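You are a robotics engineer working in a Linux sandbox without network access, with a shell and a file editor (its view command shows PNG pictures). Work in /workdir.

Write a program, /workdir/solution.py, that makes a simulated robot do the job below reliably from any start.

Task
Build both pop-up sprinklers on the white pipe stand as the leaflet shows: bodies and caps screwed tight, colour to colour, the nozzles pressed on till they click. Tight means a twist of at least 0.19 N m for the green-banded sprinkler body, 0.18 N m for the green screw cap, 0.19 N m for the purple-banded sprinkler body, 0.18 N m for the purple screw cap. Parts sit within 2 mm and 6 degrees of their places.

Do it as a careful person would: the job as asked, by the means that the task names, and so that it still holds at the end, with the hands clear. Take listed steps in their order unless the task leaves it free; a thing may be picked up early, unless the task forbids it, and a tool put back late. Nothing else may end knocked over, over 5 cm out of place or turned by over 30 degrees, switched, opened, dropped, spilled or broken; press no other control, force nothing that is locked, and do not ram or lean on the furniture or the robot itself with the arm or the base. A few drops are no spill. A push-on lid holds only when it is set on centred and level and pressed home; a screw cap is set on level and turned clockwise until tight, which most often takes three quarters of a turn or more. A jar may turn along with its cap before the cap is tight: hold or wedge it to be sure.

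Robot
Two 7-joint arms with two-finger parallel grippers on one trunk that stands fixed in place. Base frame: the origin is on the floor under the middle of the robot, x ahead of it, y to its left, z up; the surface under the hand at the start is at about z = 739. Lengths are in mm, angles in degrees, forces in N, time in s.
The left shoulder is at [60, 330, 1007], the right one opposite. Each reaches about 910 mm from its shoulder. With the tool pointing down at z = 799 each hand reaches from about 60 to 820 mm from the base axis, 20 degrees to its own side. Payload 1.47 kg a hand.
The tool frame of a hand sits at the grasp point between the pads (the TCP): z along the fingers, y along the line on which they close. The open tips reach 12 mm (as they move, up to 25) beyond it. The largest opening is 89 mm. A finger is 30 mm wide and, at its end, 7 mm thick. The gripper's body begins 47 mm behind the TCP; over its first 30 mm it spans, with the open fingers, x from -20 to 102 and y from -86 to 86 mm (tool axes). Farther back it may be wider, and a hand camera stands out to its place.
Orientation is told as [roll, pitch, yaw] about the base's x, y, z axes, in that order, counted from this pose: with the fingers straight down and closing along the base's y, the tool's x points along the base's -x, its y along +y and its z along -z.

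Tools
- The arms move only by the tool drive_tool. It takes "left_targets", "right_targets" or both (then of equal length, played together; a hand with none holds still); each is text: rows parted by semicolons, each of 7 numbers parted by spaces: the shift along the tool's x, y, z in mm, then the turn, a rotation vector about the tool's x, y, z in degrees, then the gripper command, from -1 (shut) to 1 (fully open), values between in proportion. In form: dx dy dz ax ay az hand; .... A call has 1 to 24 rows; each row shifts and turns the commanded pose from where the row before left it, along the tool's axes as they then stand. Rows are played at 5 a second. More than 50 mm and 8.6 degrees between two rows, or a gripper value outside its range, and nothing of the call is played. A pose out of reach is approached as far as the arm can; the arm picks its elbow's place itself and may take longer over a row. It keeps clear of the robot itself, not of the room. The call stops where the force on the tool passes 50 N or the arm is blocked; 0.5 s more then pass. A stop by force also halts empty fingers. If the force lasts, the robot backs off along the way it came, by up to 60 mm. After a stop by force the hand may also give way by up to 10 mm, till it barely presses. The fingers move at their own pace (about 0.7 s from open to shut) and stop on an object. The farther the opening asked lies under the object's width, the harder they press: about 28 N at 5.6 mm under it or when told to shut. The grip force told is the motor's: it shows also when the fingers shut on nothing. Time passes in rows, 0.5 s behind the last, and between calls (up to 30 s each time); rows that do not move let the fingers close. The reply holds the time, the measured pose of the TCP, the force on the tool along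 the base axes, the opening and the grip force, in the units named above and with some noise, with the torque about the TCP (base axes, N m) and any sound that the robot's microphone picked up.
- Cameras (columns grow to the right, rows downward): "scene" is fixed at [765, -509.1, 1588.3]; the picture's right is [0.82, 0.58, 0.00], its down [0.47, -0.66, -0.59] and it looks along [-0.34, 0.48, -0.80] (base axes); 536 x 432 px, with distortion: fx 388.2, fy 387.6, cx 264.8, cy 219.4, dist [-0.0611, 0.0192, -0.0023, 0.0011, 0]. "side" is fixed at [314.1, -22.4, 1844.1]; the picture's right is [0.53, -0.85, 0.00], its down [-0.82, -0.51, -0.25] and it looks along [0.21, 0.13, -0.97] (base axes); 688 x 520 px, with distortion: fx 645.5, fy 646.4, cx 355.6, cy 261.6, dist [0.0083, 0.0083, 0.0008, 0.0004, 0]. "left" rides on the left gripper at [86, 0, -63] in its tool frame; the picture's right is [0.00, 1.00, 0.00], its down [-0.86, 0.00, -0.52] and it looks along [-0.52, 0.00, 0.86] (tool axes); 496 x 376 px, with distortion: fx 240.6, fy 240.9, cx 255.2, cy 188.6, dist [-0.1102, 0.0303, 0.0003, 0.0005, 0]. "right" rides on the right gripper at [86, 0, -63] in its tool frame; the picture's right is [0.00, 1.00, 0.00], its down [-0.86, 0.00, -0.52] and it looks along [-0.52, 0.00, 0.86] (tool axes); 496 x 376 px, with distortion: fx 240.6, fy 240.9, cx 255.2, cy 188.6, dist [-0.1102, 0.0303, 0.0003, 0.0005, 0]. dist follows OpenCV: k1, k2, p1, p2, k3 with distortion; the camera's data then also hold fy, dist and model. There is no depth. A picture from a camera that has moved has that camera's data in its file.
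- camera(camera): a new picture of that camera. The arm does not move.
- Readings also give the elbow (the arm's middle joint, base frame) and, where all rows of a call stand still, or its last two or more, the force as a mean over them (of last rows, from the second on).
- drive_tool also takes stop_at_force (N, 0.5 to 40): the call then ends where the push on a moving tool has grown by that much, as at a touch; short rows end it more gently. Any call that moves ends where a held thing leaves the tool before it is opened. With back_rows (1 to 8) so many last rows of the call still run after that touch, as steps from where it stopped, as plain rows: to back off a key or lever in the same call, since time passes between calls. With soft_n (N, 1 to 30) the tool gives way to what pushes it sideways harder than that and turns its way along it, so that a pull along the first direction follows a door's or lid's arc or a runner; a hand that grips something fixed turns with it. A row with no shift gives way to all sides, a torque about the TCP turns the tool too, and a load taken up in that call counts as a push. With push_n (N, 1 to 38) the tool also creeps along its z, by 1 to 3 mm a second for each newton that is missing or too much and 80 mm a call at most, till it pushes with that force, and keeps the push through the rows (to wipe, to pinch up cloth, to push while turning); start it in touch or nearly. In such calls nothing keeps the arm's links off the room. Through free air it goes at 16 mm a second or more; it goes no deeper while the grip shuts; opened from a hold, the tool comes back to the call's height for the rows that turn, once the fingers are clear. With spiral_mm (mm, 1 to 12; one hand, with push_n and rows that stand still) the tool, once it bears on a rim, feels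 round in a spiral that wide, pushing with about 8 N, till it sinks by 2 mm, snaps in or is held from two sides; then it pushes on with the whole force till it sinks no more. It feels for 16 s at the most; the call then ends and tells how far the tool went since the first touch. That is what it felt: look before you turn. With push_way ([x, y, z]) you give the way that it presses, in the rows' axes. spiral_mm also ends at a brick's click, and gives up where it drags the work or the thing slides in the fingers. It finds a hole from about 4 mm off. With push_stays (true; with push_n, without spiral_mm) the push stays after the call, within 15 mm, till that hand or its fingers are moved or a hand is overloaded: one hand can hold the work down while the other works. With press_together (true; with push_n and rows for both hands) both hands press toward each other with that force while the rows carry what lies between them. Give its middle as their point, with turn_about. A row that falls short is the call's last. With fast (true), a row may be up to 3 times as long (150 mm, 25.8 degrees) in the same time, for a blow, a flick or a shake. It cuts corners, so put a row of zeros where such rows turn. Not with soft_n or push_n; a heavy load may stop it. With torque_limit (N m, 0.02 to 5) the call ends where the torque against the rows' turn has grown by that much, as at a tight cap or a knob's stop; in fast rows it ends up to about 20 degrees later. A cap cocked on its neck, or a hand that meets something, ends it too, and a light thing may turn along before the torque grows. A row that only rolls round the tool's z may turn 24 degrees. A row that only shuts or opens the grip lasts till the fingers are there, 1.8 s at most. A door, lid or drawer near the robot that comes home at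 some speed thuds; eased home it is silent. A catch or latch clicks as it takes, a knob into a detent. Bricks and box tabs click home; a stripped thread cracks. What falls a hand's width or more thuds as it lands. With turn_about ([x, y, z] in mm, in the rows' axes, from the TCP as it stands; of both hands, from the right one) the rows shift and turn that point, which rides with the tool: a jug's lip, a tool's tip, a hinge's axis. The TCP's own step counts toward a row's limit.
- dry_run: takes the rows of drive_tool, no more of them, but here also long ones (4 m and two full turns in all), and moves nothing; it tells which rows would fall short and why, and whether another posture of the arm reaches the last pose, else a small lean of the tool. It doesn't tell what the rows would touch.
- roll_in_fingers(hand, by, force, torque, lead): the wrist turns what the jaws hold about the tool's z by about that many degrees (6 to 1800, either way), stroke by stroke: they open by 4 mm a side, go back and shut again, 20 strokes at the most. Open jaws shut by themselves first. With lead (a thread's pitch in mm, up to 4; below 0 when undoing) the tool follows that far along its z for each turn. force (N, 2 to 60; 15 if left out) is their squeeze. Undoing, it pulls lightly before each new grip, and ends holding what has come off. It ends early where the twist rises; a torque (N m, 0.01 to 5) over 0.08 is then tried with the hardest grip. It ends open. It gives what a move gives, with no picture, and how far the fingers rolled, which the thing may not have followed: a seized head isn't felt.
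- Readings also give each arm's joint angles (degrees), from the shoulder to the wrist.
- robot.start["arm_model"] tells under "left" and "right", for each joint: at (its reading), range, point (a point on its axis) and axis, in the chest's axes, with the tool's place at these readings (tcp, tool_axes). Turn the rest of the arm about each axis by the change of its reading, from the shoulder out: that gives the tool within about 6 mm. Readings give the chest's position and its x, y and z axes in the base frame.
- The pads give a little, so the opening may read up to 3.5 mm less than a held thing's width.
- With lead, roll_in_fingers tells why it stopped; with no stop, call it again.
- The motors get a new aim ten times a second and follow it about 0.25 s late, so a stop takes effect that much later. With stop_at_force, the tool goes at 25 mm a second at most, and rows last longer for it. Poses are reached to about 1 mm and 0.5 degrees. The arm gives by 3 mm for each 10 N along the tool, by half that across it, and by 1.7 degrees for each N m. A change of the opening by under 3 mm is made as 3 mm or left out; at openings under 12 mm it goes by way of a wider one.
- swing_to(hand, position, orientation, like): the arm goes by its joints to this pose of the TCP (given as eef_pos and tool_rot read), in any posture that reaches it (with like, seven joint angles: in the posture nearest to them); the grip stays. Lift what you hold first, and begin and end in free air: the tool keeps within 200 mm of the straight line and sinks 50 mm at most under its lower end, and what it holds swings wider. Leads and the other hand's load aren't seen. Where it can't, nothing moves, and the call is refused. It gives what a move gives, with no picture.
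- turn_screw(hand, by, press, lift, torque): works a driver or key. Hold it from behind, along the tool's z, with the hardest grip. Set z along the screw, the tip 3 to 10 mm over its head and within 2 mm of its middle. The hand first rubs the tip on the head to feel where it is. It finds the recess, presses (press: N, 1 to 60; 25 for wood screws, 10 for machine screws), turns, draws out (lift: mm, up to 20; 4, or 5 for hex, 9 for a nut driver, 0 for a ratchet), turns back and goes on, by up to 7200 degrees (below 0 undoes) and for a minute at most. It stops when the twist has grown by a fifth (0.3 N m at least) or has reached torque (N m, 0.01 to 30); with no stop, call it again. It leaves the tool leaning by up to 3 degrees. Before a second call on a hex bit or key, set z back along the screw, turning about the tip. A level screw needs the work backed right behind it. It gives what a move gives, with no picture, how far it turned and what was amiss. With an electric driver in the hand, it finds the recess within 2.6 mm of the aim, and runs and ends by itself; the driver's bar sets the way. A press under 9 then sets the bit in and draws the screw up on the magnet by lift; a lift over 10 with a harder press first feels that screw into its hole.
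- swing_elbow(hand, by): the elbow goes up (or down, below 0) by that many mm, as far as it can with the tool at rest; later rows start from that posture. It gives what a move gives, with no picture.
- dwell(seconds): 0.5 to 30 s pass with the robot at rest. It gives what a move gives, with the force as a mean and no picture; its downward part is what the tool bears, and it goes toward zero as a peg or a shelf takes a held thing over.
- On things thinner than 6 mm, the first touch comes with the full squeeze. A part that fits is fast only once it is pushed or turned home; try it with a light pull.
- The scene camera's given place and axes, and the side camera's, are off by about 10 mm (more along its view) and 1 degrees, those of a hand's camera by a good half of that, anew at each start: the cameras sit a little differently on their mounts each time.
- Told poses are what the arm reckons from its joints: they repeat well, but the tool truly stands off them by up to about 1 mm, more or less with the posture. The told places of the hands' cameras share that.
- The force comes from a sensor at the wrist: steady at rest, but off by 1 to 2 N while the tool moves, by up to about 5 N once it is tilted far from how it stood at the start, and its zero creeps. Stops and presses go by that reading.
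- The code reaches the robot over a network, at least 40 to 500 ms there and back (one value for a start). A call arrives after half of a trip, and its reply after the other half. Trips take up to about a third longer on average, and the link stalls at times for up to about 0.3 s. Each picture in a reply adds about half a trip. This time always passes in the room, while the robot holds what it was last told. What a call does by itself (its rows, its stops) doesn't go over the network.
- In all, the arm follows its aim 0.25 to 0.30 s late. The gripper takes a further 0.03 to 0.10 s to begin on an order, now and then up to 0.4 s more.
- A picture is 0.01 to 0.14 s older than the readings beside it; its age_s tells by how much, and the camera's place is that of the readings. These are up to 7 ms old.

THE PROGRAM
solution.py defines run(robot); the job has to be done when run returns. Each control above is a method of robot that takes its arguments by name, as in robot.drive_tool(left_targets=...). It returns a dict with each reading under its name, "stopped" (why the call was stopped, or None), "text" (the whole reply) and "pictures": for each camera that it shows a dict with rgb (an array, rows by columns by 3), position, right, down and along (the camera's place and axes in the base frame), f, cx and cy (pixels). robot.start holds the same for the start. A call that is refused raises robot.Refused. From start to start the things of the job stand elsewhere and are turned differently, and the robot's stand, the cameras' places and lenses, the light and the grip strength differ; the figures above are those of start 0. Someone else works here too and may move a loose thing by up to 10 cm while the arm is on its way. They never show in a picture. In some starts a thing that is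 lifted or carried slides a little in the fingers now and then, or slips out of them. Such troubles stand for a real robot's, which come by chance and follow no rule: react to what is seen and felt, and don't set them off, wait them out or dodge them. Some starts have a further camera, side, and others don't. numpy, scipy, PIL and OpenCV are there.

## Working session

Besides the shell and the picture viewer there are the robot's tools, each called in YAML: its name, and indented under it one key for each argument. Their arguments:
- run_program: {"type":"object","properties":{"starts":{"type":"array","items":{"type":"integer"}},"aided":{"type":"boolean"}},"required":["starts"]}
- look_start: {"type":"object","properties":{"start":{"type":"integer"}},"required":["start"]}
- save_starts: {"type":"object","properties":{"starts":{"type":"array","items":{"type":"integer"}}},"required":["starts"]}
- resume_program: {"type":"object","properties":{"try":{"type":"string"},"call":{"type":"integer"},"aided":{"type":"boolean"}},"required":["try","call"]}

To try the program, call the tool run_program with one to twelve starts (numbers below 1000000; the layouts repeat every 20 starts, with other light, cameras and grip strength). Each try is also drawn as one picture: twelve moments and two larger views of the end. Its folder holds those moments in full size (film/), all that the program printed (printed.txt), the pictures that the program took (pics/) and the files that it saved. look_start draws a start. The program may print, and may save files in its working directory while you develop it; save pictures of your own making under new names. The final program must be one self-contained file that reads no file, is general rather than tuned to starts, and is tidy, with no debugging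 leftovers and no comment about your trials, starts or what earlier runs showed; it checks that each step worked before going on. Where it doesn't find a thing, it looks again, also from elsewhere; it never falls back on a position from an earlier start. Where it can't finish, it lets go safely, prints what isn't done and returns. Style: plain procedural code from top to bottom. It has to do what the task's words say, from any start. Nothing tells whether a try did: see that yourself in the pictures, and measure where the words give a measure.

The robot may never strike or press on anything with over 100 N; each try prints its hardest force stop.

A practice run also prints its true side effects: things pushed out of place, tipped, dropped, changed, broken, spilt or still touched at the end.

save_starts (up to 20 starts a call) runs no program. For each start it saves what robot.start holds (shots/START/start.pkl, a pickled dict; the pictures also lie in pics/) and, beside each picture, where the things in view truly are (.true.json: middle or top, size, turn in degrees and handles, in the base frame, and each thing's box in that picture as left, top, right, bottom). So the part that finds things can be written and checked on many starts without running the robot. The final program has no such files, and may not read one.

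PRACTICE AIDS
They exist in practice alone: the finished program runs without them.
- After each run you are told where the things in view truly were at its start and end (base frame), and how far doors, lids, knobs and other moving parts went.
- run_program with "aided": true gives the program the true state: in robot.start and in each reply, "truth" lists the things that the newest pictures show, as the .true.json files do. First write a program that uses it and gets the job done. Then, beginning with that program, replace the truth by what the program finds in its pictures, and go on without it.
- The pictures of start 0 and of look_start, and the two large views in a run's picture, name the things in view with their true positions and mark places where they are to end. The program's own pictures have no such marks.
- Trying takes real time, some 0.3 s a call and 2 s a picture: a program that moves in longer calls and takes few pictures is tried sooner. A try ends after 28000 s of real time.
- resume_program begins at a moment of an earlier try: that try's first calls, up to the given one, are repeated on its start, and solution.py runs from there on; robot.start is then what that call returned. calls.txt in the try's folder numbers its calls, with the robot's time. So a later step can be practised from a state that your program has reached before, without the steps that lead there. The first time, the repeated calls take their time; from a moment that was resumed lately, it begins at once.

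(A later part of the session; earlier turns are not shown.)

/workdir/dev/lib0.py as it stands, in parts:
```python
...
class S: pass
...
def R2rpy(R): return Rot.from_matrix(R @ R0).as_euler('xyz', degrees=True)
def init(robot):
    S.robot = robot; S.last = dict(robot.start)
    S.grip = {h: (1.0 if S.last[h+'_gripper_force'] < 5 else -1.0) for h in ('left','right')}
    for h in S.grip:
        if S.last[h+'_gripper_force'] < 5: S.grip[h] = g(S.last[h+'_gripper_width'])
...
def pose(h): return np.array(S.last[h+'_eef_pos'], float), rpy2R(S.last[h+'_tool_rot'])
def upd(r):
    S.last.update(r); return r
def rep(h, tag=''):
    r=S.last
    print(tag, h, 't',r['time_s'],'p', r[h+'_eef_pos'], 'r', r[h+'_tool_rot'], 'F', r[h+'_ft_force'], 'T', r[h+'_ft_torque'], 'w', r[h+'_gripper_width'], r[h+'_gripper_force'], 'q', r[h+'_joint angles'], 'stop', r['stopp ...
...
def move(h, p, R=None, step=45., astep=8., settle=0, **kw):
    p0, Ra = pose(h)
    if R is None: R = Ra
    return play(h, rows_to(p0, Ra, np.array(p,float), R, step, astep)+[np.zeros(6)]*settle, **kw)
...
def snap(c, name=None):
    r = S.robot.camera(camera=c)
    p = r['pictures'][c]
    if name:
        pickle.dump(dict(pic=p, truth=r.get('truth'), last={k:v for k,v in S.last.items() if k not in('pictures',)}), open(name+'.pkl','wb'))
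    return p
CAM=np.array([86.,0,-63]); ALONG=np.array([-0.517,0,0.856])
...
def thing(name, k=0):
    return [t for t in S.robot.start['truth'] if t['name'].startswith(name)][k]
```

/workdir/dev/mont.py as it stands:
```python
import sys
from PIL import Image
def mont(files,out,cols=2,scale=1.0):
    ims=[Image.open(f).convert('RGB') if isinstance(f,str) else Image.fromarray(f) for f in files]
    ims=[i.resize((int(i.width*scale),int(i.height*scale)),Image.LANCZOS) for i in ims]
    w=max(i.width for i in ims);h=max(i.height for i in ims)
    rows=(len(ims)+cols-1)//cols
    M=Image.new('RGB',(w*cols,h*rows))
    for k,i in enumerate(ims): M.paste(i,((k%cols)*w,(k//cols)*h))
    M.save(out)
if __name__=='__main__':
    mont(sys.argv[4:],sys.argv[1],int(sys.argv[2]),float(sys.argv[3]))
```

```bash
cd /workdir && ls runs/003_start0 runs/003_start0/*/; head -30 runs/003_start0/printed.txt; cat runs/003_start0/calls.txt | cut -c1-200; python3 dev/mont.py v/a.png 2 2 $(ls runs/003_start0/pics/*_left.png | sed -n '2p;3p;7p;9p')
```

```text
runs/003_start0:
calls.txt
film
film.png
pics
printed.txt
solution.py

runs/003_start0/film/:
00_0s.png
01_0s.png
02_6s.png
03_6s.png
04_6s.png
05_6s.png
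06_12s.png
07_12s.png
08_12s.png
09_12s.png
10_16s.png
11_16s.png

runs/003_start0/pics/:
000_left.json
000_left.png
000_right.json
000_right.png
000_scene.json
000_scene.png
000_side.json
000_side.png
003_left.json
003_left.png
006_left.json
006_left.png
008_left.json
008_left.png
010_left.json
010_left.png
012_left.json
012_left.png
014_left.json
014_left.png
017_left.json
017_left.png
019_left.json
019_left.png
021_left.json
021_left.png
022_left.json
022_left.png
['Refused', 'start']
time_s: 2.5
left_eef_pos: [417.6, 199.8, 1039.5]
left_tool_rot: [0.0, 0.0, 0.0]
left_ft_force: [-0.2, -0.1, -0.4]
left_ft_torque: [0.01, -0.03, 0.0]
left_gripper_width: 88.7
left_gripper_force: 0.0
left_joint angles: [93.9, -41.2, -54.6, 122.1, -32.6, 85.6, -130.0]
left_elbow: [114.1, 496.9, 1246.9]
right_eef_pos: [380.3, -298.9, 1080.5]
right_tool_rot: [0.0, 0.0, 0.0]
right_ft_force: [0.5, -0.6, 0.0]
right_ft_torque: [0.08, 0.07, 0.0]
right_gripper_width: 88.7
right_gripper_force: 0.2
right_joint angles: [35.3, -33.3, -21.5, 126.1, -11.6, 85.5, -161.9]
right_elbow: [-27.1, -415.0, 1279.0]
right joints allow a turn about the tool's z of: [360.0, -80.0]
chest position: [-0.3, 0.0, 1006.9]
chest axes: [[1.0, 0.0, 0.0], [0.0, 1.0, 0.0], [0.0, 0.0, 1.0]]
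dict_keys(['stopped', 'text', 'time_s', 'left_eef_pos', 'left_tool_rot', 'left_ft_force', 'left_ft_torque', 'left_gripper_width', 'left_gripper_force', 'left_joint angles', 'left_elbow', 'right_eef_pos', 'right_tool_rot', 'right_ft_force', 'right_ft_torque', 'right_gripper_width', 'right_gripper_force', 'right_joint angles', 'right_elbow', "right joints allow a turn about the tool's z of", 'chest position', 'chest axes', 'truth', 'pictures']) dict_keys([])
 left t 4.9 p [754.5, 196.3, 1013.8] r [-0.1, -15.0, 8.0] F [0.0, 0.1, 0.2] T [0.0, 0.02, -0.01] w 88.7 0.0 q [163.2, -52.0, -117.4, 56.4, -53.9, 80.5, -140.4] stop None
 left t 6.4 p [805.6, 264.0, 998.9] r [-0.1, -15.2, 8.0] F [0.1, -0.3, -0.2] T [0.05, 0.03, 0.0] w 88.7 0.0 q [176.1, -65.2, -122.9, 22.8, -57.0, 87.3, -156.9] stop None
 left t 7.3 p [807.0, 261.6, 997.9] r [-0.1, -15.3, 8.0] F [-0.3, 0.1, -0.2] T [-0.01, -0.05, -0.01] w 88.7 0.0 q [176.5, -65.3, -123.3, 22.6, -56.7, 87.0, -156.9] stop None
 left t 8.4 p [806.9, 258.9, 997.6] r [-0.1, -15.5, 8.0] F [-0.2, 0.1, 0.0] T [-0.01, -0.01, -0.01] w 88.7 0.0 q [176.4, -65.2, -123.3, 23.1, -56.7, 86.7, -156.5] stop None
 left t 9.6 p [809.4, 242.1, 987.6] r [-0.2, -15.8, 8.1] F [-0.4, 0.1, -0.4] T [-0.01, -0.07, -0.01] w 88.7 0.1 q [176.5, -67.0, -116.0, 24.2, -64.2, 86.7, -153.9] stop None
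 left t 11.1 p [817.5, 227.0, 951.2] r [-0.3, -15.9, 8.0] F [-0.7, 0.1, -0.1] T [-0.01, -0.09, 0.01] w 88.7 0.1 q [175.9, -71.9, -105.6, 26.1, -75.6, 85.6, -151.1] stop None
 left t 12.4 p [814.4, 330.6, 907.3] r [0.1, -15.0, 7.6] F [0.4, -0.5, 0.2] T [0.08, 0.08, 0.0] w 88.7 0.3 q [155.1, -72.3, -103.5, 47.2, -75.2, 79.3, -151.2] stop None
 left t 13.5 p [772.4, 292.2, 854.0] r [0.2, -15.2, 8.3] F [-0.4, -0.3, -0.2] T [0.04, -0.04, 0.0] w 88.7 0.1 q [144.6, -72.7, -102.2, 71.2, -80.2, 73.4, -136.7] stop None
1 2.5 s drive_tool
2 4.9 s drive_tool
3 4.9 s camera
4 6.4 s drive_tool
5 6.4 s camera
6 7.3 s drive_tool
7 7.3 s camera
8 8.4 s drive_tool
9 8.4 s camera
10 9.6 s drive_tool
11 9.7 s camera
12 11.1 s drive_tool
13 11.1 s camera
14 12.4 s drive_tool
15 12.4 s camera
16 13.5 s drive_tool
17 13.6 s camera
18 15.5 s drive_tool
19 15.6 s camera
20 15.7 s camera
```

View /workdir/v/a.png

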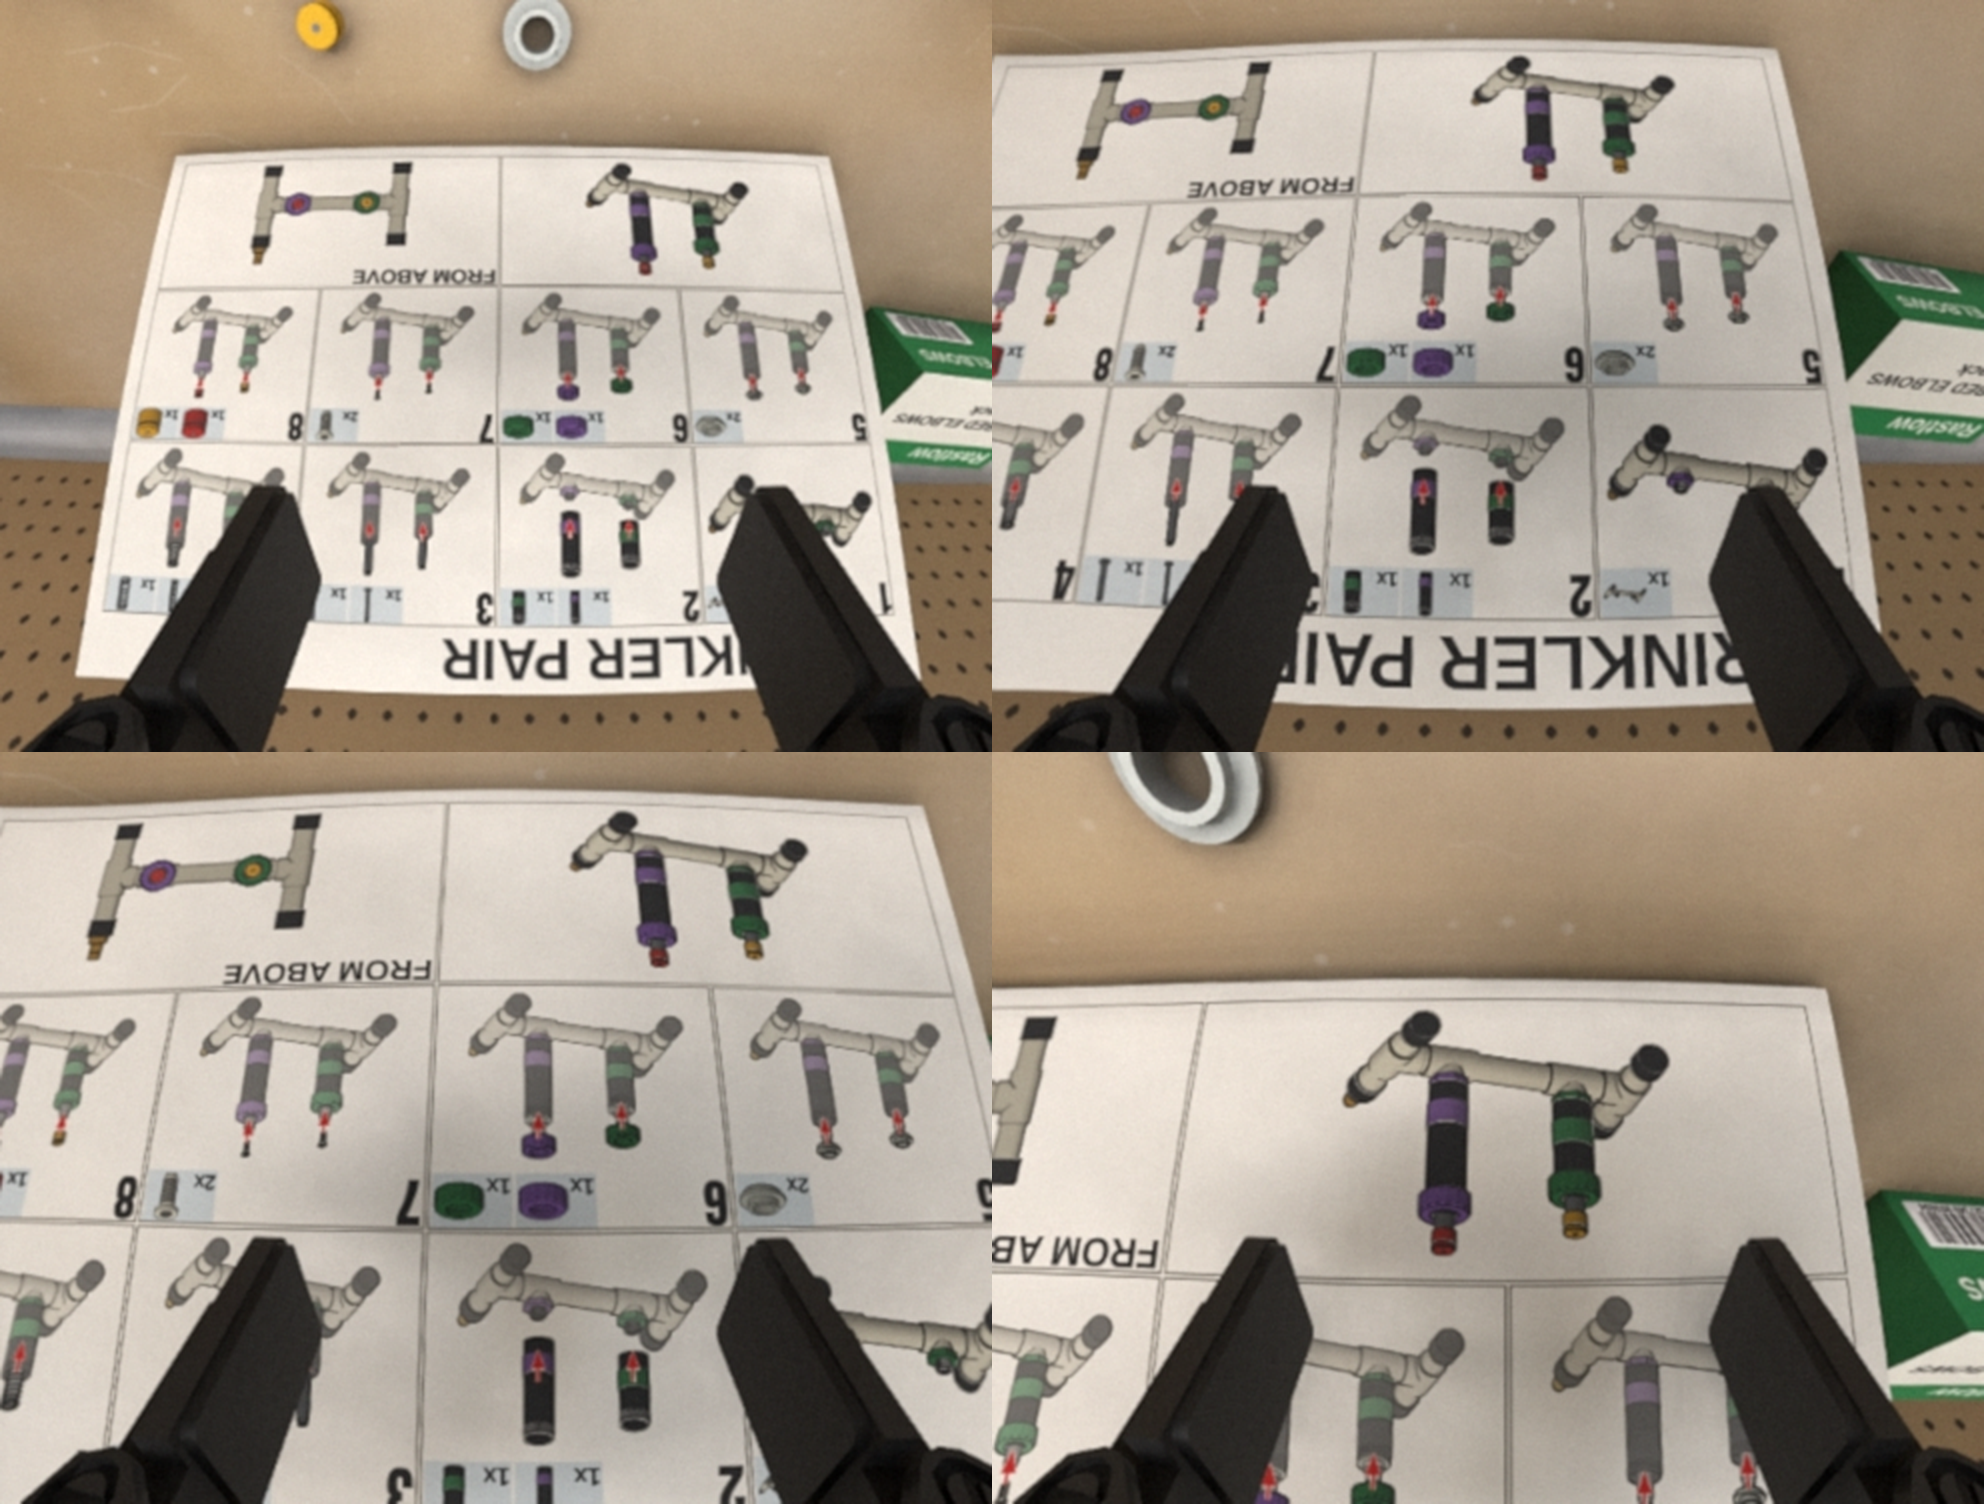

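View /workdir/runs/003_start0/film.png

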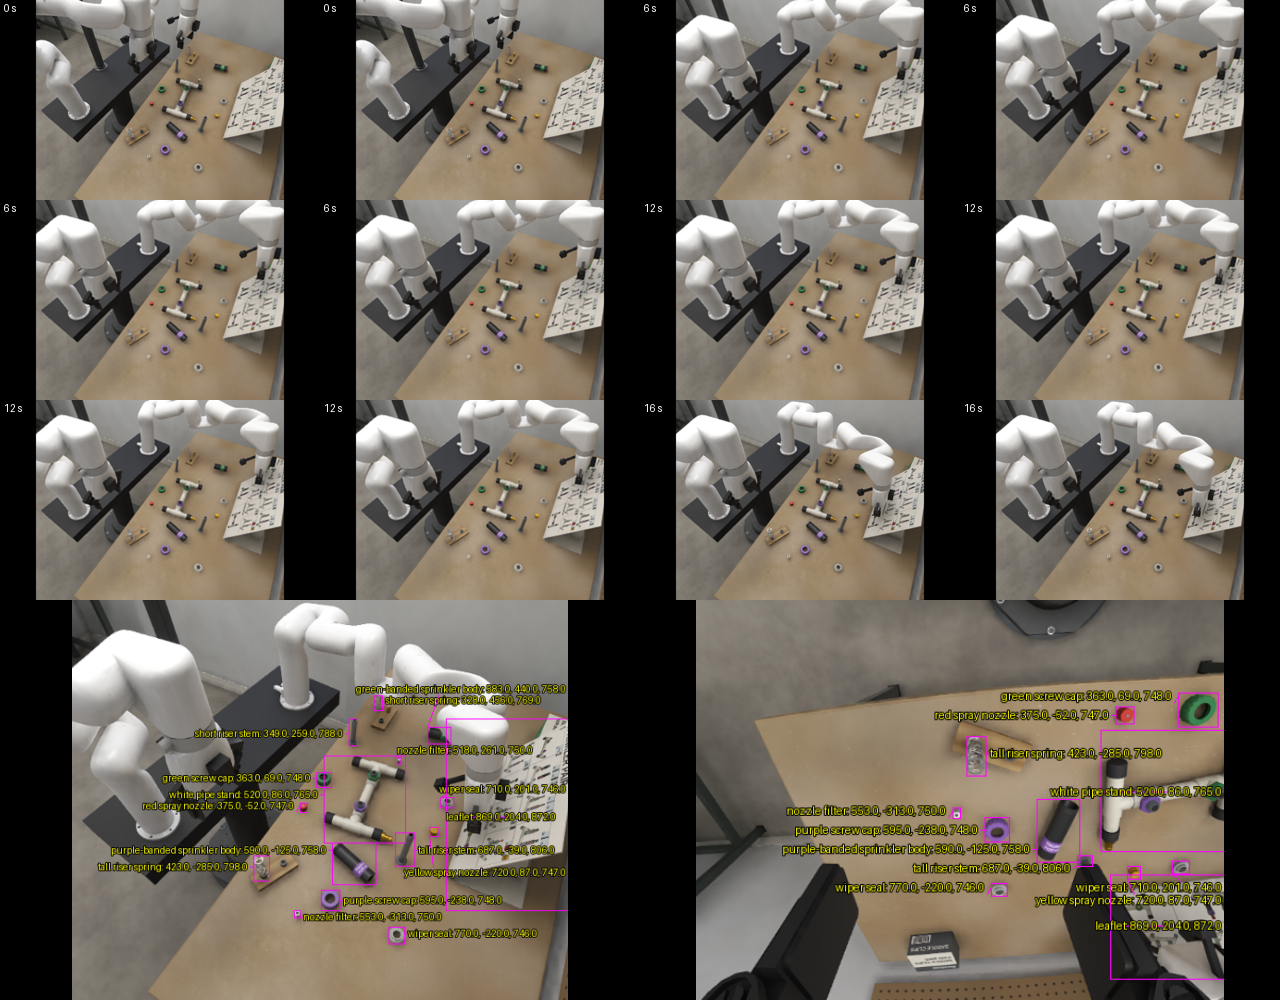

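```bash
cd /workdir && cat > dev/kin.py <<'E'
def fk(m, q):
    R=np.eye(3); t=np.zeros(3); P=[]; A=[]
    for i in range(7):
        a=np.array(m['axis'][i]); a=a/np.linalg.norm(a); c=np.array(m['point'][i])
        P.append(R@c+t); A.append(R@a)
        Q=Rot.from_rotvec(a*np.radians(q[i]-m['at'][i])).as_matrix()
        t=t+R@(c-Q@c); R=R@Q
    return R@np.array(m['tcp'])+t+[0,0,1007], R@np.array(m['tool_axes']).T, np.array(P)+[0,0,1007], np.array(A)
E
python3 - <<'E'
import pickle,numpy as np
np.set_printoptions(precision=2,suppress=True)
exec(open('/workdir/dev/lib0.py').read());exec(open('/workdir/dev/kin.py').read())
for k in (0,1,11):
  s=pickle.load(open(f'/workdir/shots/{k}/start.pkl','rb'))
  for h in('left','right'):
    m=s['arm_model'][h]
    p,R,P,A=fk(m,np.zeros(7)); 
    if k==0: print(h,p,R2rpy(R),'\n',np.c_[P,A])
    else: print(p,R2rpy(R))
  p,R,_,_=fk(s['arm_model']['left'],[175.1, -83.8, -88.4, 41.4, -97.4, 84.7, -135.3]);print(p,R2rpy(R))
E
```

```text
left [ -40.76  329.9  1889.25] [180.     0.01  -0.  ] 
 [[  60.    330.   1007.      0.      0.     -1.  ]
 [  60.    330.   1007.      0.      1.      0.  ]
 [  59.99  329.96 1299.98   -0.     -0.     -1.  ]
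 [ 112.55  329.96 1300.02   -0.      1.      0.  ]
 [  35.16  329.95 1642.53   -0.      0.     -1.  ]
 [  35.16  329.95 1642.53   -0.      1.      0.  ]
 [ -40.85  329.9  1739.55   -0.     -0.     -1.  ]]
right [ -41.06 -330.07 1889.39] [180.   0.   0.] 
 [[  60.   -330.   1007.      0.      0.      1.  ]
 [  60.   -330.   1007.      0.      1.      0.  ]
 [  59.98 -330.04 1300.      0.     -0.      1.  ]
 [ 112.47 -330.01 1300.05    0.      1.     -0.  ]
 [  34.98 -330.02 1642.54    0.      0.      1.  ]
 [  34.98 -330.02 1642.54    0.      1.     -0.  ]
 [ -41.04 -330.01 1739.59    0.      0.      1.  ]]
[796.47 122.58 854.26] [ -0.39 -15.07   8.05]
[ -41.06  329.93 1889.31] [-180.    0.    0.]
[ -40.84 -329.91 1889.32] [180.   0.  -0.]
[796.38 122.82 854.13] [ -0.38 -15.06   8.04]
[ -41.22  330.13 1889.42] [180.    -0.01  -0.01]
[ -40.89 -330.18 1889.39] [-179.99    0.01    0.01]
[796.47 122.67 854.07] [ -0.4  -15.07   8.05]
```

```bash
cd /workdir && cat >> dev/kin.py <<'E'
def ik(h, p, R, q0=None):
    m=S.model[h]; sg=1 if h=='right' else -1
    az=np.degrees(np.arctan2(p[1]+330*sg,p[0]-60))
    if q0 is None:
        yaw=np.degrees(np.arctan2(R[0,1],-R[1,1]))
        q0=[sg*az,10,0,100,0,70,sg*((az-yaw+180)%360-180)]
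    q=np.array(q0,float)
    for it in range(100):
        pp,RR,P,A=fk(m,q)
        e=np.r_[np.array(p)-pp,200*Rot.from_matrix(R@RR.T).as_rotvec()]
        J=np.r_[np.cross(A,pp-P).T,200*A.T]
        J=np.r_[J,[[0,0,20,0,0,0,0]]]; e=np.r_[e,-20*np.radians(q[2])]
        d=np.linalg.solve(J.T@J+4*np.eye(7),J.T@e)
        d*=min(1,0.3/np.abs(d).max()); q+=np.degrees(d)
        if np.abs(d).max()<1e-4: break
    return q, np.linalg.norm(e[:6])
def ori(yaw,tilt=0):
    return Rot.from_euler('ZY',[yaw,180-tilt],degrees=True).as_matrix()@np.diag([-1.,-1,1])
def swing(h,p,R):
    q,e=ik(h,p,R); print('swing',h,np.round(p),np.round(q),round(e,1))
    return upd(S.robot.swing_to(hand=h,position=[float(v) for v in p],orientation=[float(v) for v in R2rpy(R)],like=[float(v) for v in q]))
def azim(h,p): return np.degrees(np.arctan2(p[1]-(330 if h=='left' else -330),p[0]-60))
E
cat > dev/e2.py <<'E'
def run(robot):
    init(robot); S.model=robot.start['arm_model']
    r=swing('right',[450,-330,1080],ori(0,31)); print(r['text'])
    r=swing('left',[450,330,1080],ori(0,31)); rep('left')
    snap('left','sv_l'); snap('right','sv_r')
    for h,names in (('left',['short riser stem','short riser spring','nozzle filter','green-b','green s','white pipe']),('right',['tall riser spring','purple-b','red'])):
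      for n in names:
        t=thing(n); c=np.array(t['centre']); az=azim(h,c)
        top=t['foot_top_z'][1]
        if n=='white pipe': c+=[-13,63,10]
        views=[(0,0),(0,31),(90,-15),(-90,10)] if 'stem' in n or 'spring' in n else [(0,0),(0,31),(90,-10),(-90,0)]
        for i,(dy,tl) in enumerate(views):
            R=ori(az+dy,tl)
            d=100
            while (c-R@(CAM+d*ALONG))[2]<max(top+5,815): d+=2
            p=c-R@(CAM+d*ALONG)
            p0,_=pose(h)
            move(h,[p[0],p[1],930],R); move(h,p,R,settle=1); rep(h,n); snap(h,n.replace(' ','_')+str(i)); move(h,[p[0],p[1],930])
      move(h,[450,330 if h=='left' else -330,1080],ori(0,31)); rep(h)
E
cat dev/lib0.py dev/kin.py dev/e2.py > solution.py; python3 -c "
exec(open('solution.py').read()); print(ori(0,0).round(2),ori(0,31).round(2),ori(90,0).round(2))"
```

```text
[[ 1.  0.  0.]
 [ 0. -1.  0.]
 [ 0.  0. -1.]] [[ 0.86  0.    0.52]
 [ 0.   -1.    0.  ]
 [ 0.52  0.   -0.86]] [[ 0.  1.  0.]
 [ 1. -0.  0.]
 [ 0.  0. -1.]]
```

run_program:
  starts: [0]
  aided: true

```text
start 0: the program ran to its end; ended at 164 s after 150 calls; force stops 0; side effects: none; picture: runs/004_start0/film.png
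truly, at the start (base frame, mm): white pipe stand middle [520.0, 86.0, 765.0], turned -78.0 degrees; short riser stem middle [349.0, 259.0, 788.0], turned 155.0 degrees; short riser spring middle [328.0, 456.0, 769.0], turned -28.0 degrees; wiper seal middle [710.0, 201.0, 746.0], turned 146.0 degrees; nozzle filter middle [518.0, 261.0, 750.0], turned -48.0 degrees; tall riser stem middle [687.0, -39.0, 806.0], turned 101.0 degrees; tall riser spring middle [423.0, -285.0, 798.0], turned -108.0 degrees; wiper seal middle [770.0, -220.0, 746.0], turned 34.0 degrees; nozzle filter middle [553.0, -313.0, 750.0], turned 98.0 degrees; green-banded sprinkler body middle [583.0, 440.0, 758.0], turned 14.0 degrees; green screw cap middle [363.0, 69.0, 748.0], turned 111.0 degrees; yellow spray nozzle middle [720.0, 87.0, 747.0], turned 92.0 degrees; purple-banded sprinkler body middle [590.0, -125.0, 758.0], turned -12.0 degrees; purple screw cap middle [595.0, -238.0, 748.0], turned 77.0 degrees; red spray nozzle middle [375.0, -52.0, 747.0], turned 107.0 degrees; wooden parts holder middle [379.0, 420.0, 758.0], turned -84.0 degrees
truly, at the end (base frame, mm): white pipe stand middle [520.0, 86.0, 765.0], turned -78.0 degrees; short riser stem middle [349.0, 259.0, 788.0], turned 155.0 degrees; short riser spring middle [328.0, 456.0, 769.0], turned -28.0 degrees; wiper seal middle [710.0, 201.0, 746.0], turned 146.0 degrees; nozzle filter middle [518.0, 261.0, 750.0], turned -48.0 degrees; tall riser stem middle [687.0, -39.0, 806.0], turned 101.0 degrees; tall riser spring middle [423.0, -285.0, 798.0], turned -108.0 degrees; wiper seal middle [770.0, -220.0, 746.0], turned 34.0 degrees; nozzle filter middle [553.0, -313.0, 750.0], turned 98.0 degrees; green-banded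 sprinkler body middle [583.0, 440.0, 758.0], turned 14.0 degrees; green screw cap middle [363.0, 69.0, 748.0], turned 111.0 degrees; yellow spray nozzle middle [720.0, 87.0, 747.0], turned 92.0 degrees; purple-banded sprinkler body middle [590.0, -125.0, 758.0], turned -12.0 degrees; purple screw cap middle [595.0, -238.0, 748.0], turned 77.0 degrees; red spray nozzle middle [375.0, -52.0, 747.0], turned 107.0 degrees; wooden parts holder middle [379.0, 420.0, 758.0], turned -84.0 degrees
, 155.1, 175.5] stop None
 left t 91.9 p [327.7, 408.3, 946.0] r [-0.9, 13.8, 99.4] F [-0.2, 0.0, -0.1] T [0.0, -0.04, 0.01] w 88.7 0.1 q [-144.4, -115.7, 39.3, 139.9, 65.6, 155.1, 175.5] stop None
tall riser spring right t 94.6 p [407.1, -287.3, 851.6] r [-0.1, 0.1, -172.8] F [0.4, -0.4, 0.2] T [0.07, 0.04, 0.0] w 88.7 0.0 q [3.3, -12.3, 3.8, 151.0, 1.3, 41.2, -1.2] stop None
tall riser spring right t 98.4 p [382.2, -290.1, 851.5] r [0.4, 31.0, -173.1] F [0.7, -0.1, 0.1] T [0.01, 0.09, 0.02] w 88.7 0.1 q [6.5, -29.7, 2.9, 181.1, 4.8, -2.4, -2.3] stop None
tall riser spring right t 104.1 p [423.2, -289.2, 850.4] r [-0.1, -14.8, -83.0] F [0.7, 0.1, 0.3] T [0.02, 0.09, -0.03] w 88.7 0.0 q [20.1, -7.5, -6.9, 146.4, -22.4, 45.0, -67.2] stop None
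tall riser spring right t 111.7 p [419.8, -262.2, 850.7] r [0.1, 9.9, 96.9] F [0.6, -0.4, -0.2] T [0.04, 0.08, -0.01] w 88.7 0.1 q [-0.1, -8.1, 15.3, 146.6, -11.2, 43.3, 106.4] stop None
purple-b right t 117.9 p [578.3, -129.8, 816.6] r [0.3, -0.1, -158.9] F [0.5, -0.3, 0.1] T [0.04, 0.06, 0.01] w 88.7 0.0 q [7.3, 27.7, 15.4, 106.8, -10.1, 46.8, 6.9] stop None
purple-b right t 122.1 p [551.6, -140.2, 815.1] r [-0.4, 30.8, -159.1] F [0.4, 0.2, 0.1] T [-0.05, 0.04, 0.0] w 88.7 0.0 q [18.8, 16.2, -2.0, 140.3, -22.1, -7.8, 18.7] stop None
purple-b right t 128.1 p [591.6, -128.9, 815.8] r [-0.1, -10.4, -68.9] F [0.7, -0.1, 0.2] T [0.02, 0.1, -0.01] w 88.7 0.0 q [6.9, 31.3, 19.7, 102.1, -26.4, 51.9, -69.9] stop None
purple-b right t 136.1 p [585.8, -113.6, 816.4] r [-0.2, 0.1, 111.2] F [0.4, 0.2, 0.0] T [-0.04, 0.04, 0.01] w 88.7 0.1 q [23.5, 28.9, -1.2, 103.8, 0.6, 47.1, 90.8] stop None
red right t 142.3 p [369.3, -56.7, 815.6] r [-0.1, -0.1, -138.6] F [1.0, -0.6, 0.1] T [0.08, 0.13, 0.02] w 88.7 0.2 q [29.0, 4.4, 12.4, 139.9, -1.5, 35.9, 1.2] stop None
red right t 146.6 p [343.4, -79.4, 815.5] r [0.2, 30.8, -138.2] F [0.8, 0.0, 0.6] T [-0.05, 0.11, 0.05] w 88.7 0.0 q [56.7, -4.4, -13.3, 170.5, 6.4, -17.1, -5.3] stop None
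red right t 152.8 p [371.2, -47.0, 815.6] r [0.0, -10.1, -48.7] F [0.3, -0.4, 0.3] T [0.07, 0.03, 0.0] w 88.7 0.1 q [39.7, 6.2, 6.2, 137.4, -17.5, 38.5, -71.5] stop None
red right t 160.7 p [370.2, -47.6, 815.5] r [0.2, 0.0, 131.7] F [0.3, -0.4, 0.0] T [0.05, 0.03, 0.01] w 88.7 0.1 q [29.2, 5.6, 13.0, 138.4, -2.1, 36.4, 92.1] stop None
 right t 164.3 p [450.5, -330.9, 1078.7] r [-0.3, 30.8, 179.7] F [0.7, -0.1, -0.3] T [0.0, 0.07, 0.01] w 88.7 0.0 q [25.2, -43.8, -20.2, 144.6, -23.2, 47.9, 17.9] stop None
```

```bash
cd /workdir; cd runs/004_start0; head -50 printed.txt | cut -c1-230; ls; cat > /workdir/dev/show.py <<'E'
import sys,pickle
sys.path.insert(0,'/workdir/dev')
from mont import mont
mont([pickle.load(open(f,'rb'))['pic']['rgb'] for f in sys.argv[4:]],sys.argv[1],int(sys.argv[2]),float(sys.argv[3]))
E
```

```text
swing right [ 450 -330 1080] [  0. -41.   0. 145.  -0.  45.   0.] 0.0
time_s: 3.6
left_eef_pos: [417.6, 199.8, 1039.4]
left_tool_rot: [0.0, 0.0, 0.0]
left_ft_force: [0.2, 0.2, -0.1]
left_ft_torque: [-0.03, 0.04, -0.01]
left_gripper_width: 88.7
left_gripper_force: 0.0
left_joint angles: [93.9, -41.2, -54.6, 122.1, -32.6, 85.6, -130.0]
left_elbow: [114.1, 496.9, 1246.9]
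right_eef_pos: [450.0, -330.1, 1080.0]
right_tool_rot: [0.0, 31.0, -179.9]
right_ft_force: [0.6, 0.1, -0.4]
right_ft_torque: [-0.01, 0.03, -0.02]
right_gripper_width: 88.7
right_gripper_force: 0.0
right_joint angles: [-0.5, -41.2, 0.4, 145.5, 0.4, 44.7, -0.4]
right_elbow: [-93.0, -328.0, 1261.9]
chest position: [-0.3, 0.0, 1006.9]
chest axes: [[1.0, 0.0, 0.0], [0.0, 1.0, 0.0], [0.0, 0.0, 1.0]]
swing left [ 450  330 1080] [ -0. -41.  -0. 145.   0.  45.  -0.] 0.0
 left t 7.0 p [449.9, 329.9, 1079.5] r [0.1, 30.9, 179.9] F [-0.2, -0.4, -0.4] T [0.05, -0.04, 0.02] w 88.7 0.1 q [0.2, -41.1, -0.2, 145.5, -0.1, 44.7, 0.0] stop None
short riser stem left t 10.0 p [334.4, 262.5, 844.2] r [-0.1, 0.0, 166.4] F [0.0, -0.1, -0.2] T [0.02, 0.01, 0.0] w 88.7 0.1 q [8.7, -25.9, 5.7, 163.8, 3.6, 42.1, -2.5] stop None
short riser stem left t 14.7 p [310.6, 269.0, 909.7] r [0.2, 30.6, 166.3] F [-0.2, 0.1, 0.0] T [-0.02, 0.0, -0.01] w 88.7 0.1 q [63.1, -115.7, -54.2, 181.1, -76.8, 93.9, 44.3] stop None
short riser stem left t 20.1 p [348.3, 257.5, 844.2] r [0.2, -15.2, -103.7] F [0.3, -0.1, 0.1] T [0.03, 0.05, -0.01] w 88.7 0.1 q [76.2, -65.8, -75.6, 156.0, -54.0, 64.4, 123.5] stop None
short riser stem left t 27.3 p [353.5, 280.7, 929.6] r [-2.7, 9.9, 63.0] F [-0.1, 0.1, -0.3] T [-0.01, 0.01, 0.0] w 88.7 0.1 q [-111.0, -115.7, 44.3, 141.1, 72.6, 148.0, 175.2] stop None
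short riser spring left t 29.9 p [353.5, 284.4, 930.7] r [-2.5, 10.4, 64.6] F [0.1, 0.1, -0.3] T [0.0, 0.02, 0.0] w 88.7 0.0 q [-112.3, -115.5, 44.1, 140.9, 72.2, 148.5, 175.4] stop None
short riser spring left t 34.1 p [302.9, 445.8, 931.5] r [-8.4, 16.2, 105.6] F [-0.2, -0.1, -0.1] T [0.02, -0.02, 0.0] w 88.7 0.0 q [-149.1, -115.6, 42.2, 148.7, 70.0, 153.0, 175.8] stop None
short riser spring left t 41.5 p [331.5, 446.3, 816.2] r [-0.1, -15.0, -64.7] F [0.1, -0.1, -0.4] T [0.01, 0.02, 0.0] w 88.7 0.0 q [-115.2, -85.7, 76.3, 154.4, 82.1, 105.5, 25.9] stop None
short riser spring left t 48.6 p [316.3, 478.3, 928.7] r [-2.6, 9.8, 103.0] F [0.2, 0.2, -0.6] T [-0.03, 0.03, -0.01] w 88.7 0.1 q [-150.6, -116.1, 44.2, 141.5, 72.5, 148.2, 175.4] stop None
nozzle filter left t 51.2 p [316.8, 478.2, 930.9] r [-2.3, 10.5, 103.6] F [0.0, 0.2, -0.3] T [-0.03, -0.01, -0.01] w 88.7 0.0 q [-151.0, -115.2, 44.3, 140.9, 71.9, 148.3, 175.5] stop None
nozzle filter left t 53.8 p [317.2, 475.5, 931.6] r [-2.5, 10.9, 103.6] F [0.2, 0.0, -0.3] T [-0.01, 0.04, -0.02] w 88.7 0.1 q [-151.2, -115.4, 43.9, 140.8, 71.8, 149.2, 175.4] stop None
nozzle filter left t 56.4 p [317.8, 473.4, 933.9] r [-2.0, 11.1, 104.1] F [0.0, 0.0, -0.4] T [0.0, 0.01, 0.0] w 88.7 0.1 q [-151.9, -115.6, 43.1, 140.3, 71.3, 150.2, 175.4] stop None
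nozzle filter left t 59.1 p [320.9, 469.0, 935.6] r [-2.0, 11.1, 103.6] F [-0.1, 0.2, -0.3] T [-0.03, -0.01, -0.01] w 88.7 0.1 q [-151.3, -115.5, 42.7, 140.0, 71.1, 150.4, 175.8] stop None
green-b left t 61.6 p [321.9, 467.7, 936.1] r [-2.2, 11.6, 103.1] F [0.3, -0.2, -0.4] T [0.04, 0.05, -0.01] w 88.7 0.0 q [-151.1, -115.2, 42.9, 139.9, 71.2, 150.6, 175.5] stop None
green-b left t 64.2 p [323.3, 467.3, 936.7] r [-1.7, 11.8, 103.2] F [0.4, 0.1, -0.4] T [-0.02, 0.07, -0.03] w 88.7 0.0 q [-152.0, -115.5, 42.4, 139.1, 71.1, 151.5, 175.2] stop None
green-b left t 66.8 p [325.2, 468.4, 938.9] r [-1.9, 12.2, 103.7] F [0.3, 0.1, -0.3] T [-0.02, 0.05, -0.01] w 88.7 0.0 q [-153.0, -115.2, 42.0, 138.6, 71.3, 152.2, 175.4] stop None
green-b left t 69.4 p [328.8, 468.2, 940.8] r [-1.5, 12.4, 103.8] F [-0.1, 0.5, -0.2] T [-0.07, 0.0, 0.0] w 88.7 0.1 q [-154.0, -115.4, 41.4, 137.4, 71.5, 153.2, 175.5] stop None
green s left t 72.0 p [329.1, 464.8, 941.7] r [-1.5, 12.4, 103.7] F [0.3, 0.2, -0.2] T [-0.03, 0.04, 0.0] w 88.7 0.0 q [-153.5, -115.4, 41.1, 137.6, 71.1, 153.3, 175.8] stop None
green s left t 74.6 p [327.5, 454.6, 942.8] r [-1.1, 13.1, 103.9] F [0.0, 0.2, 0.0] T [-0.02, 0.02, 0.0] w 88.7 0.0 q [-152.9, -115.8, 40.4, 138.0, 69.6, 154.6, 175.4] stop None
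green s left t 77.2 p [325.4, 446.8, 944.6] r [-0.9, 13.8, 104.5] F [0.2, 0.3, -0.3] T [-0.06, 0.04, 0.0] w 88.7 0.1 q [-152.1, -115.4, 40.1, 138.2, 68.0, 155.0, 175.4] stop None
green s left t 79.8 p [325.9, 417.7, 942.9] r [-1.2, 13.1, 99.3] F [0.2, -0.2, 0.0] T [0.03, 0.03, -0.01] w 88.7 0.1 q [-144.7, -115.6, 40.2, 140.4, 66.4, 153.7, 175.1] stop None
white pipe left t 82.4 p [324.9, 413.5, 945.0] r [-1.1, 13.1, 99.4] F [0.0, 0.1, -0.1] T [-0.01, 0.0, 0.0] w 88.7 0.1 q [-144.2, -115.5, 39.7, 140.5, 65.6, 153.8, 175.3] stop None
white pipe left t 85.0 p [326.1, 410.5, 945.9] r [-0.9, 13.8, 99.9] F [0.2, 0.1, -0.3] T [-0.03, 0.04, -0.01] w 88.7 0.1 q [-144.1, -115.1, 39.8, 140.2, 65.4, 154.3, 175.8] stop None
white pipe left t 87.6 p [326.6, 409.8, 946.0] r [-0.9, 13.8, 99.9] F [0.1, 0.2, -0.1] T [-0.04, 0.02, -0.01] w 88.7 0.0 q [-144.7, -115.6, 39.3, 140.0, 65.4, 155.0, 175.6] stop None
white pipe left t 90.2 p [327.7, 408.2, 946.0] r [-0.9, 13.7, 99.4] F [-0.4, 0.1, -0.1] T [-0.01, -0.06, 0.01] w 88.7 0.0 q [-144.4, -115.7, 39.3, 139.9, 65.6, 155.1, 175.5] stop None
 left t 91.9 p [327.7, 408.3, 946.0] r [-0.9, 13.8, 99.4] F [-0.2, 0.0, -0.1] T [0.0, -0.04, 0.01] w 88.7 0.1 q [-144.4, -115.7, 39.3, 139.9, 65.6, 155.1, 175.5] stop None
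tall riser spring right t 94.6 p [407.1, -287.3, 851.6] r [-0.1, 0.1, -172.8] F [0.4, -0.4, 0.2] T [0.07, 0.04, 0.0] w 88.7 0.0 q [3.3, -12.3, 3.8, 151.0, 1.3, 41.2, -1.2] stop None
tall riser spring right t 98.4 p [382.2, -290.1, 851.5] r [0.4, 31.0, -173.1] F [0.7, -0.1, 0.1] T [0.01, 0.09, 0.02] w 88.7 0.1 q [6.5, -29.7, 2.9, 181.1, 4.8, -2.4, -2.3] stop None
tall riser spring right t 104.1 p [423.2, -289.2, 850.4] r [-0.1, -14.8, -83.0] F [0.7, 0.1, 0.3] T [0.02, 0.09, -0.03] w 88.7 0.0 q [20.1, -7.5, -6.9, 146.4, -22.4, 45.0, -67.2] stop None
calls.txt
film
film.png
green-b0.pkl
green-b1.pkl
green-b2.pkl
green-b3.pkl
green_s0.pkl
green_s1.pkl
green_s2.pkl
green_s3.pkl
nozzle_filter0.pkl
nozzle_filter1.pkl
nozzle_filter2.pkl
nozzle_filter3.pkl
pics
printed.txt
purple-b0.pkl
purple-b1.pkl
purple-b2.pkl
purple-b3.pkl
red0.pkl
red1.pkl
red2.pkl
red3.pkl
short_riser_spring0.pkl
short_riser_spring1.pkl
short_riser_spring2.pkl
short_riser_spring3.pkl
short_riser_stem0.pkl
short_riser_stem1.pkl
short_riser_stem2.pkl
short_riser_stem3.pkl
solution.py
sv_l.pkl
sv_r.pkl
tall_riser_spring0.pkl
tall_riser_spring1.pkl
tall_riser_spring2.pkl
tall_riser_spring3.pkl
white_pipe0.pkl
white_pipe1.pkl
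white_pipe2.pkl
white_pipe3.pkl
```

```bash
cd /workdir/runs/004_start0; python3 ../../dev/show.py ../../v/a.png 3 1.3 sv_l.pkl sv_r.pkl short_riser_stem0.pkl tall_riser_spring{0,2}.pkl purple-b{0,2}.pkl red{0,2}.pkl
```

```text
(no output)
```

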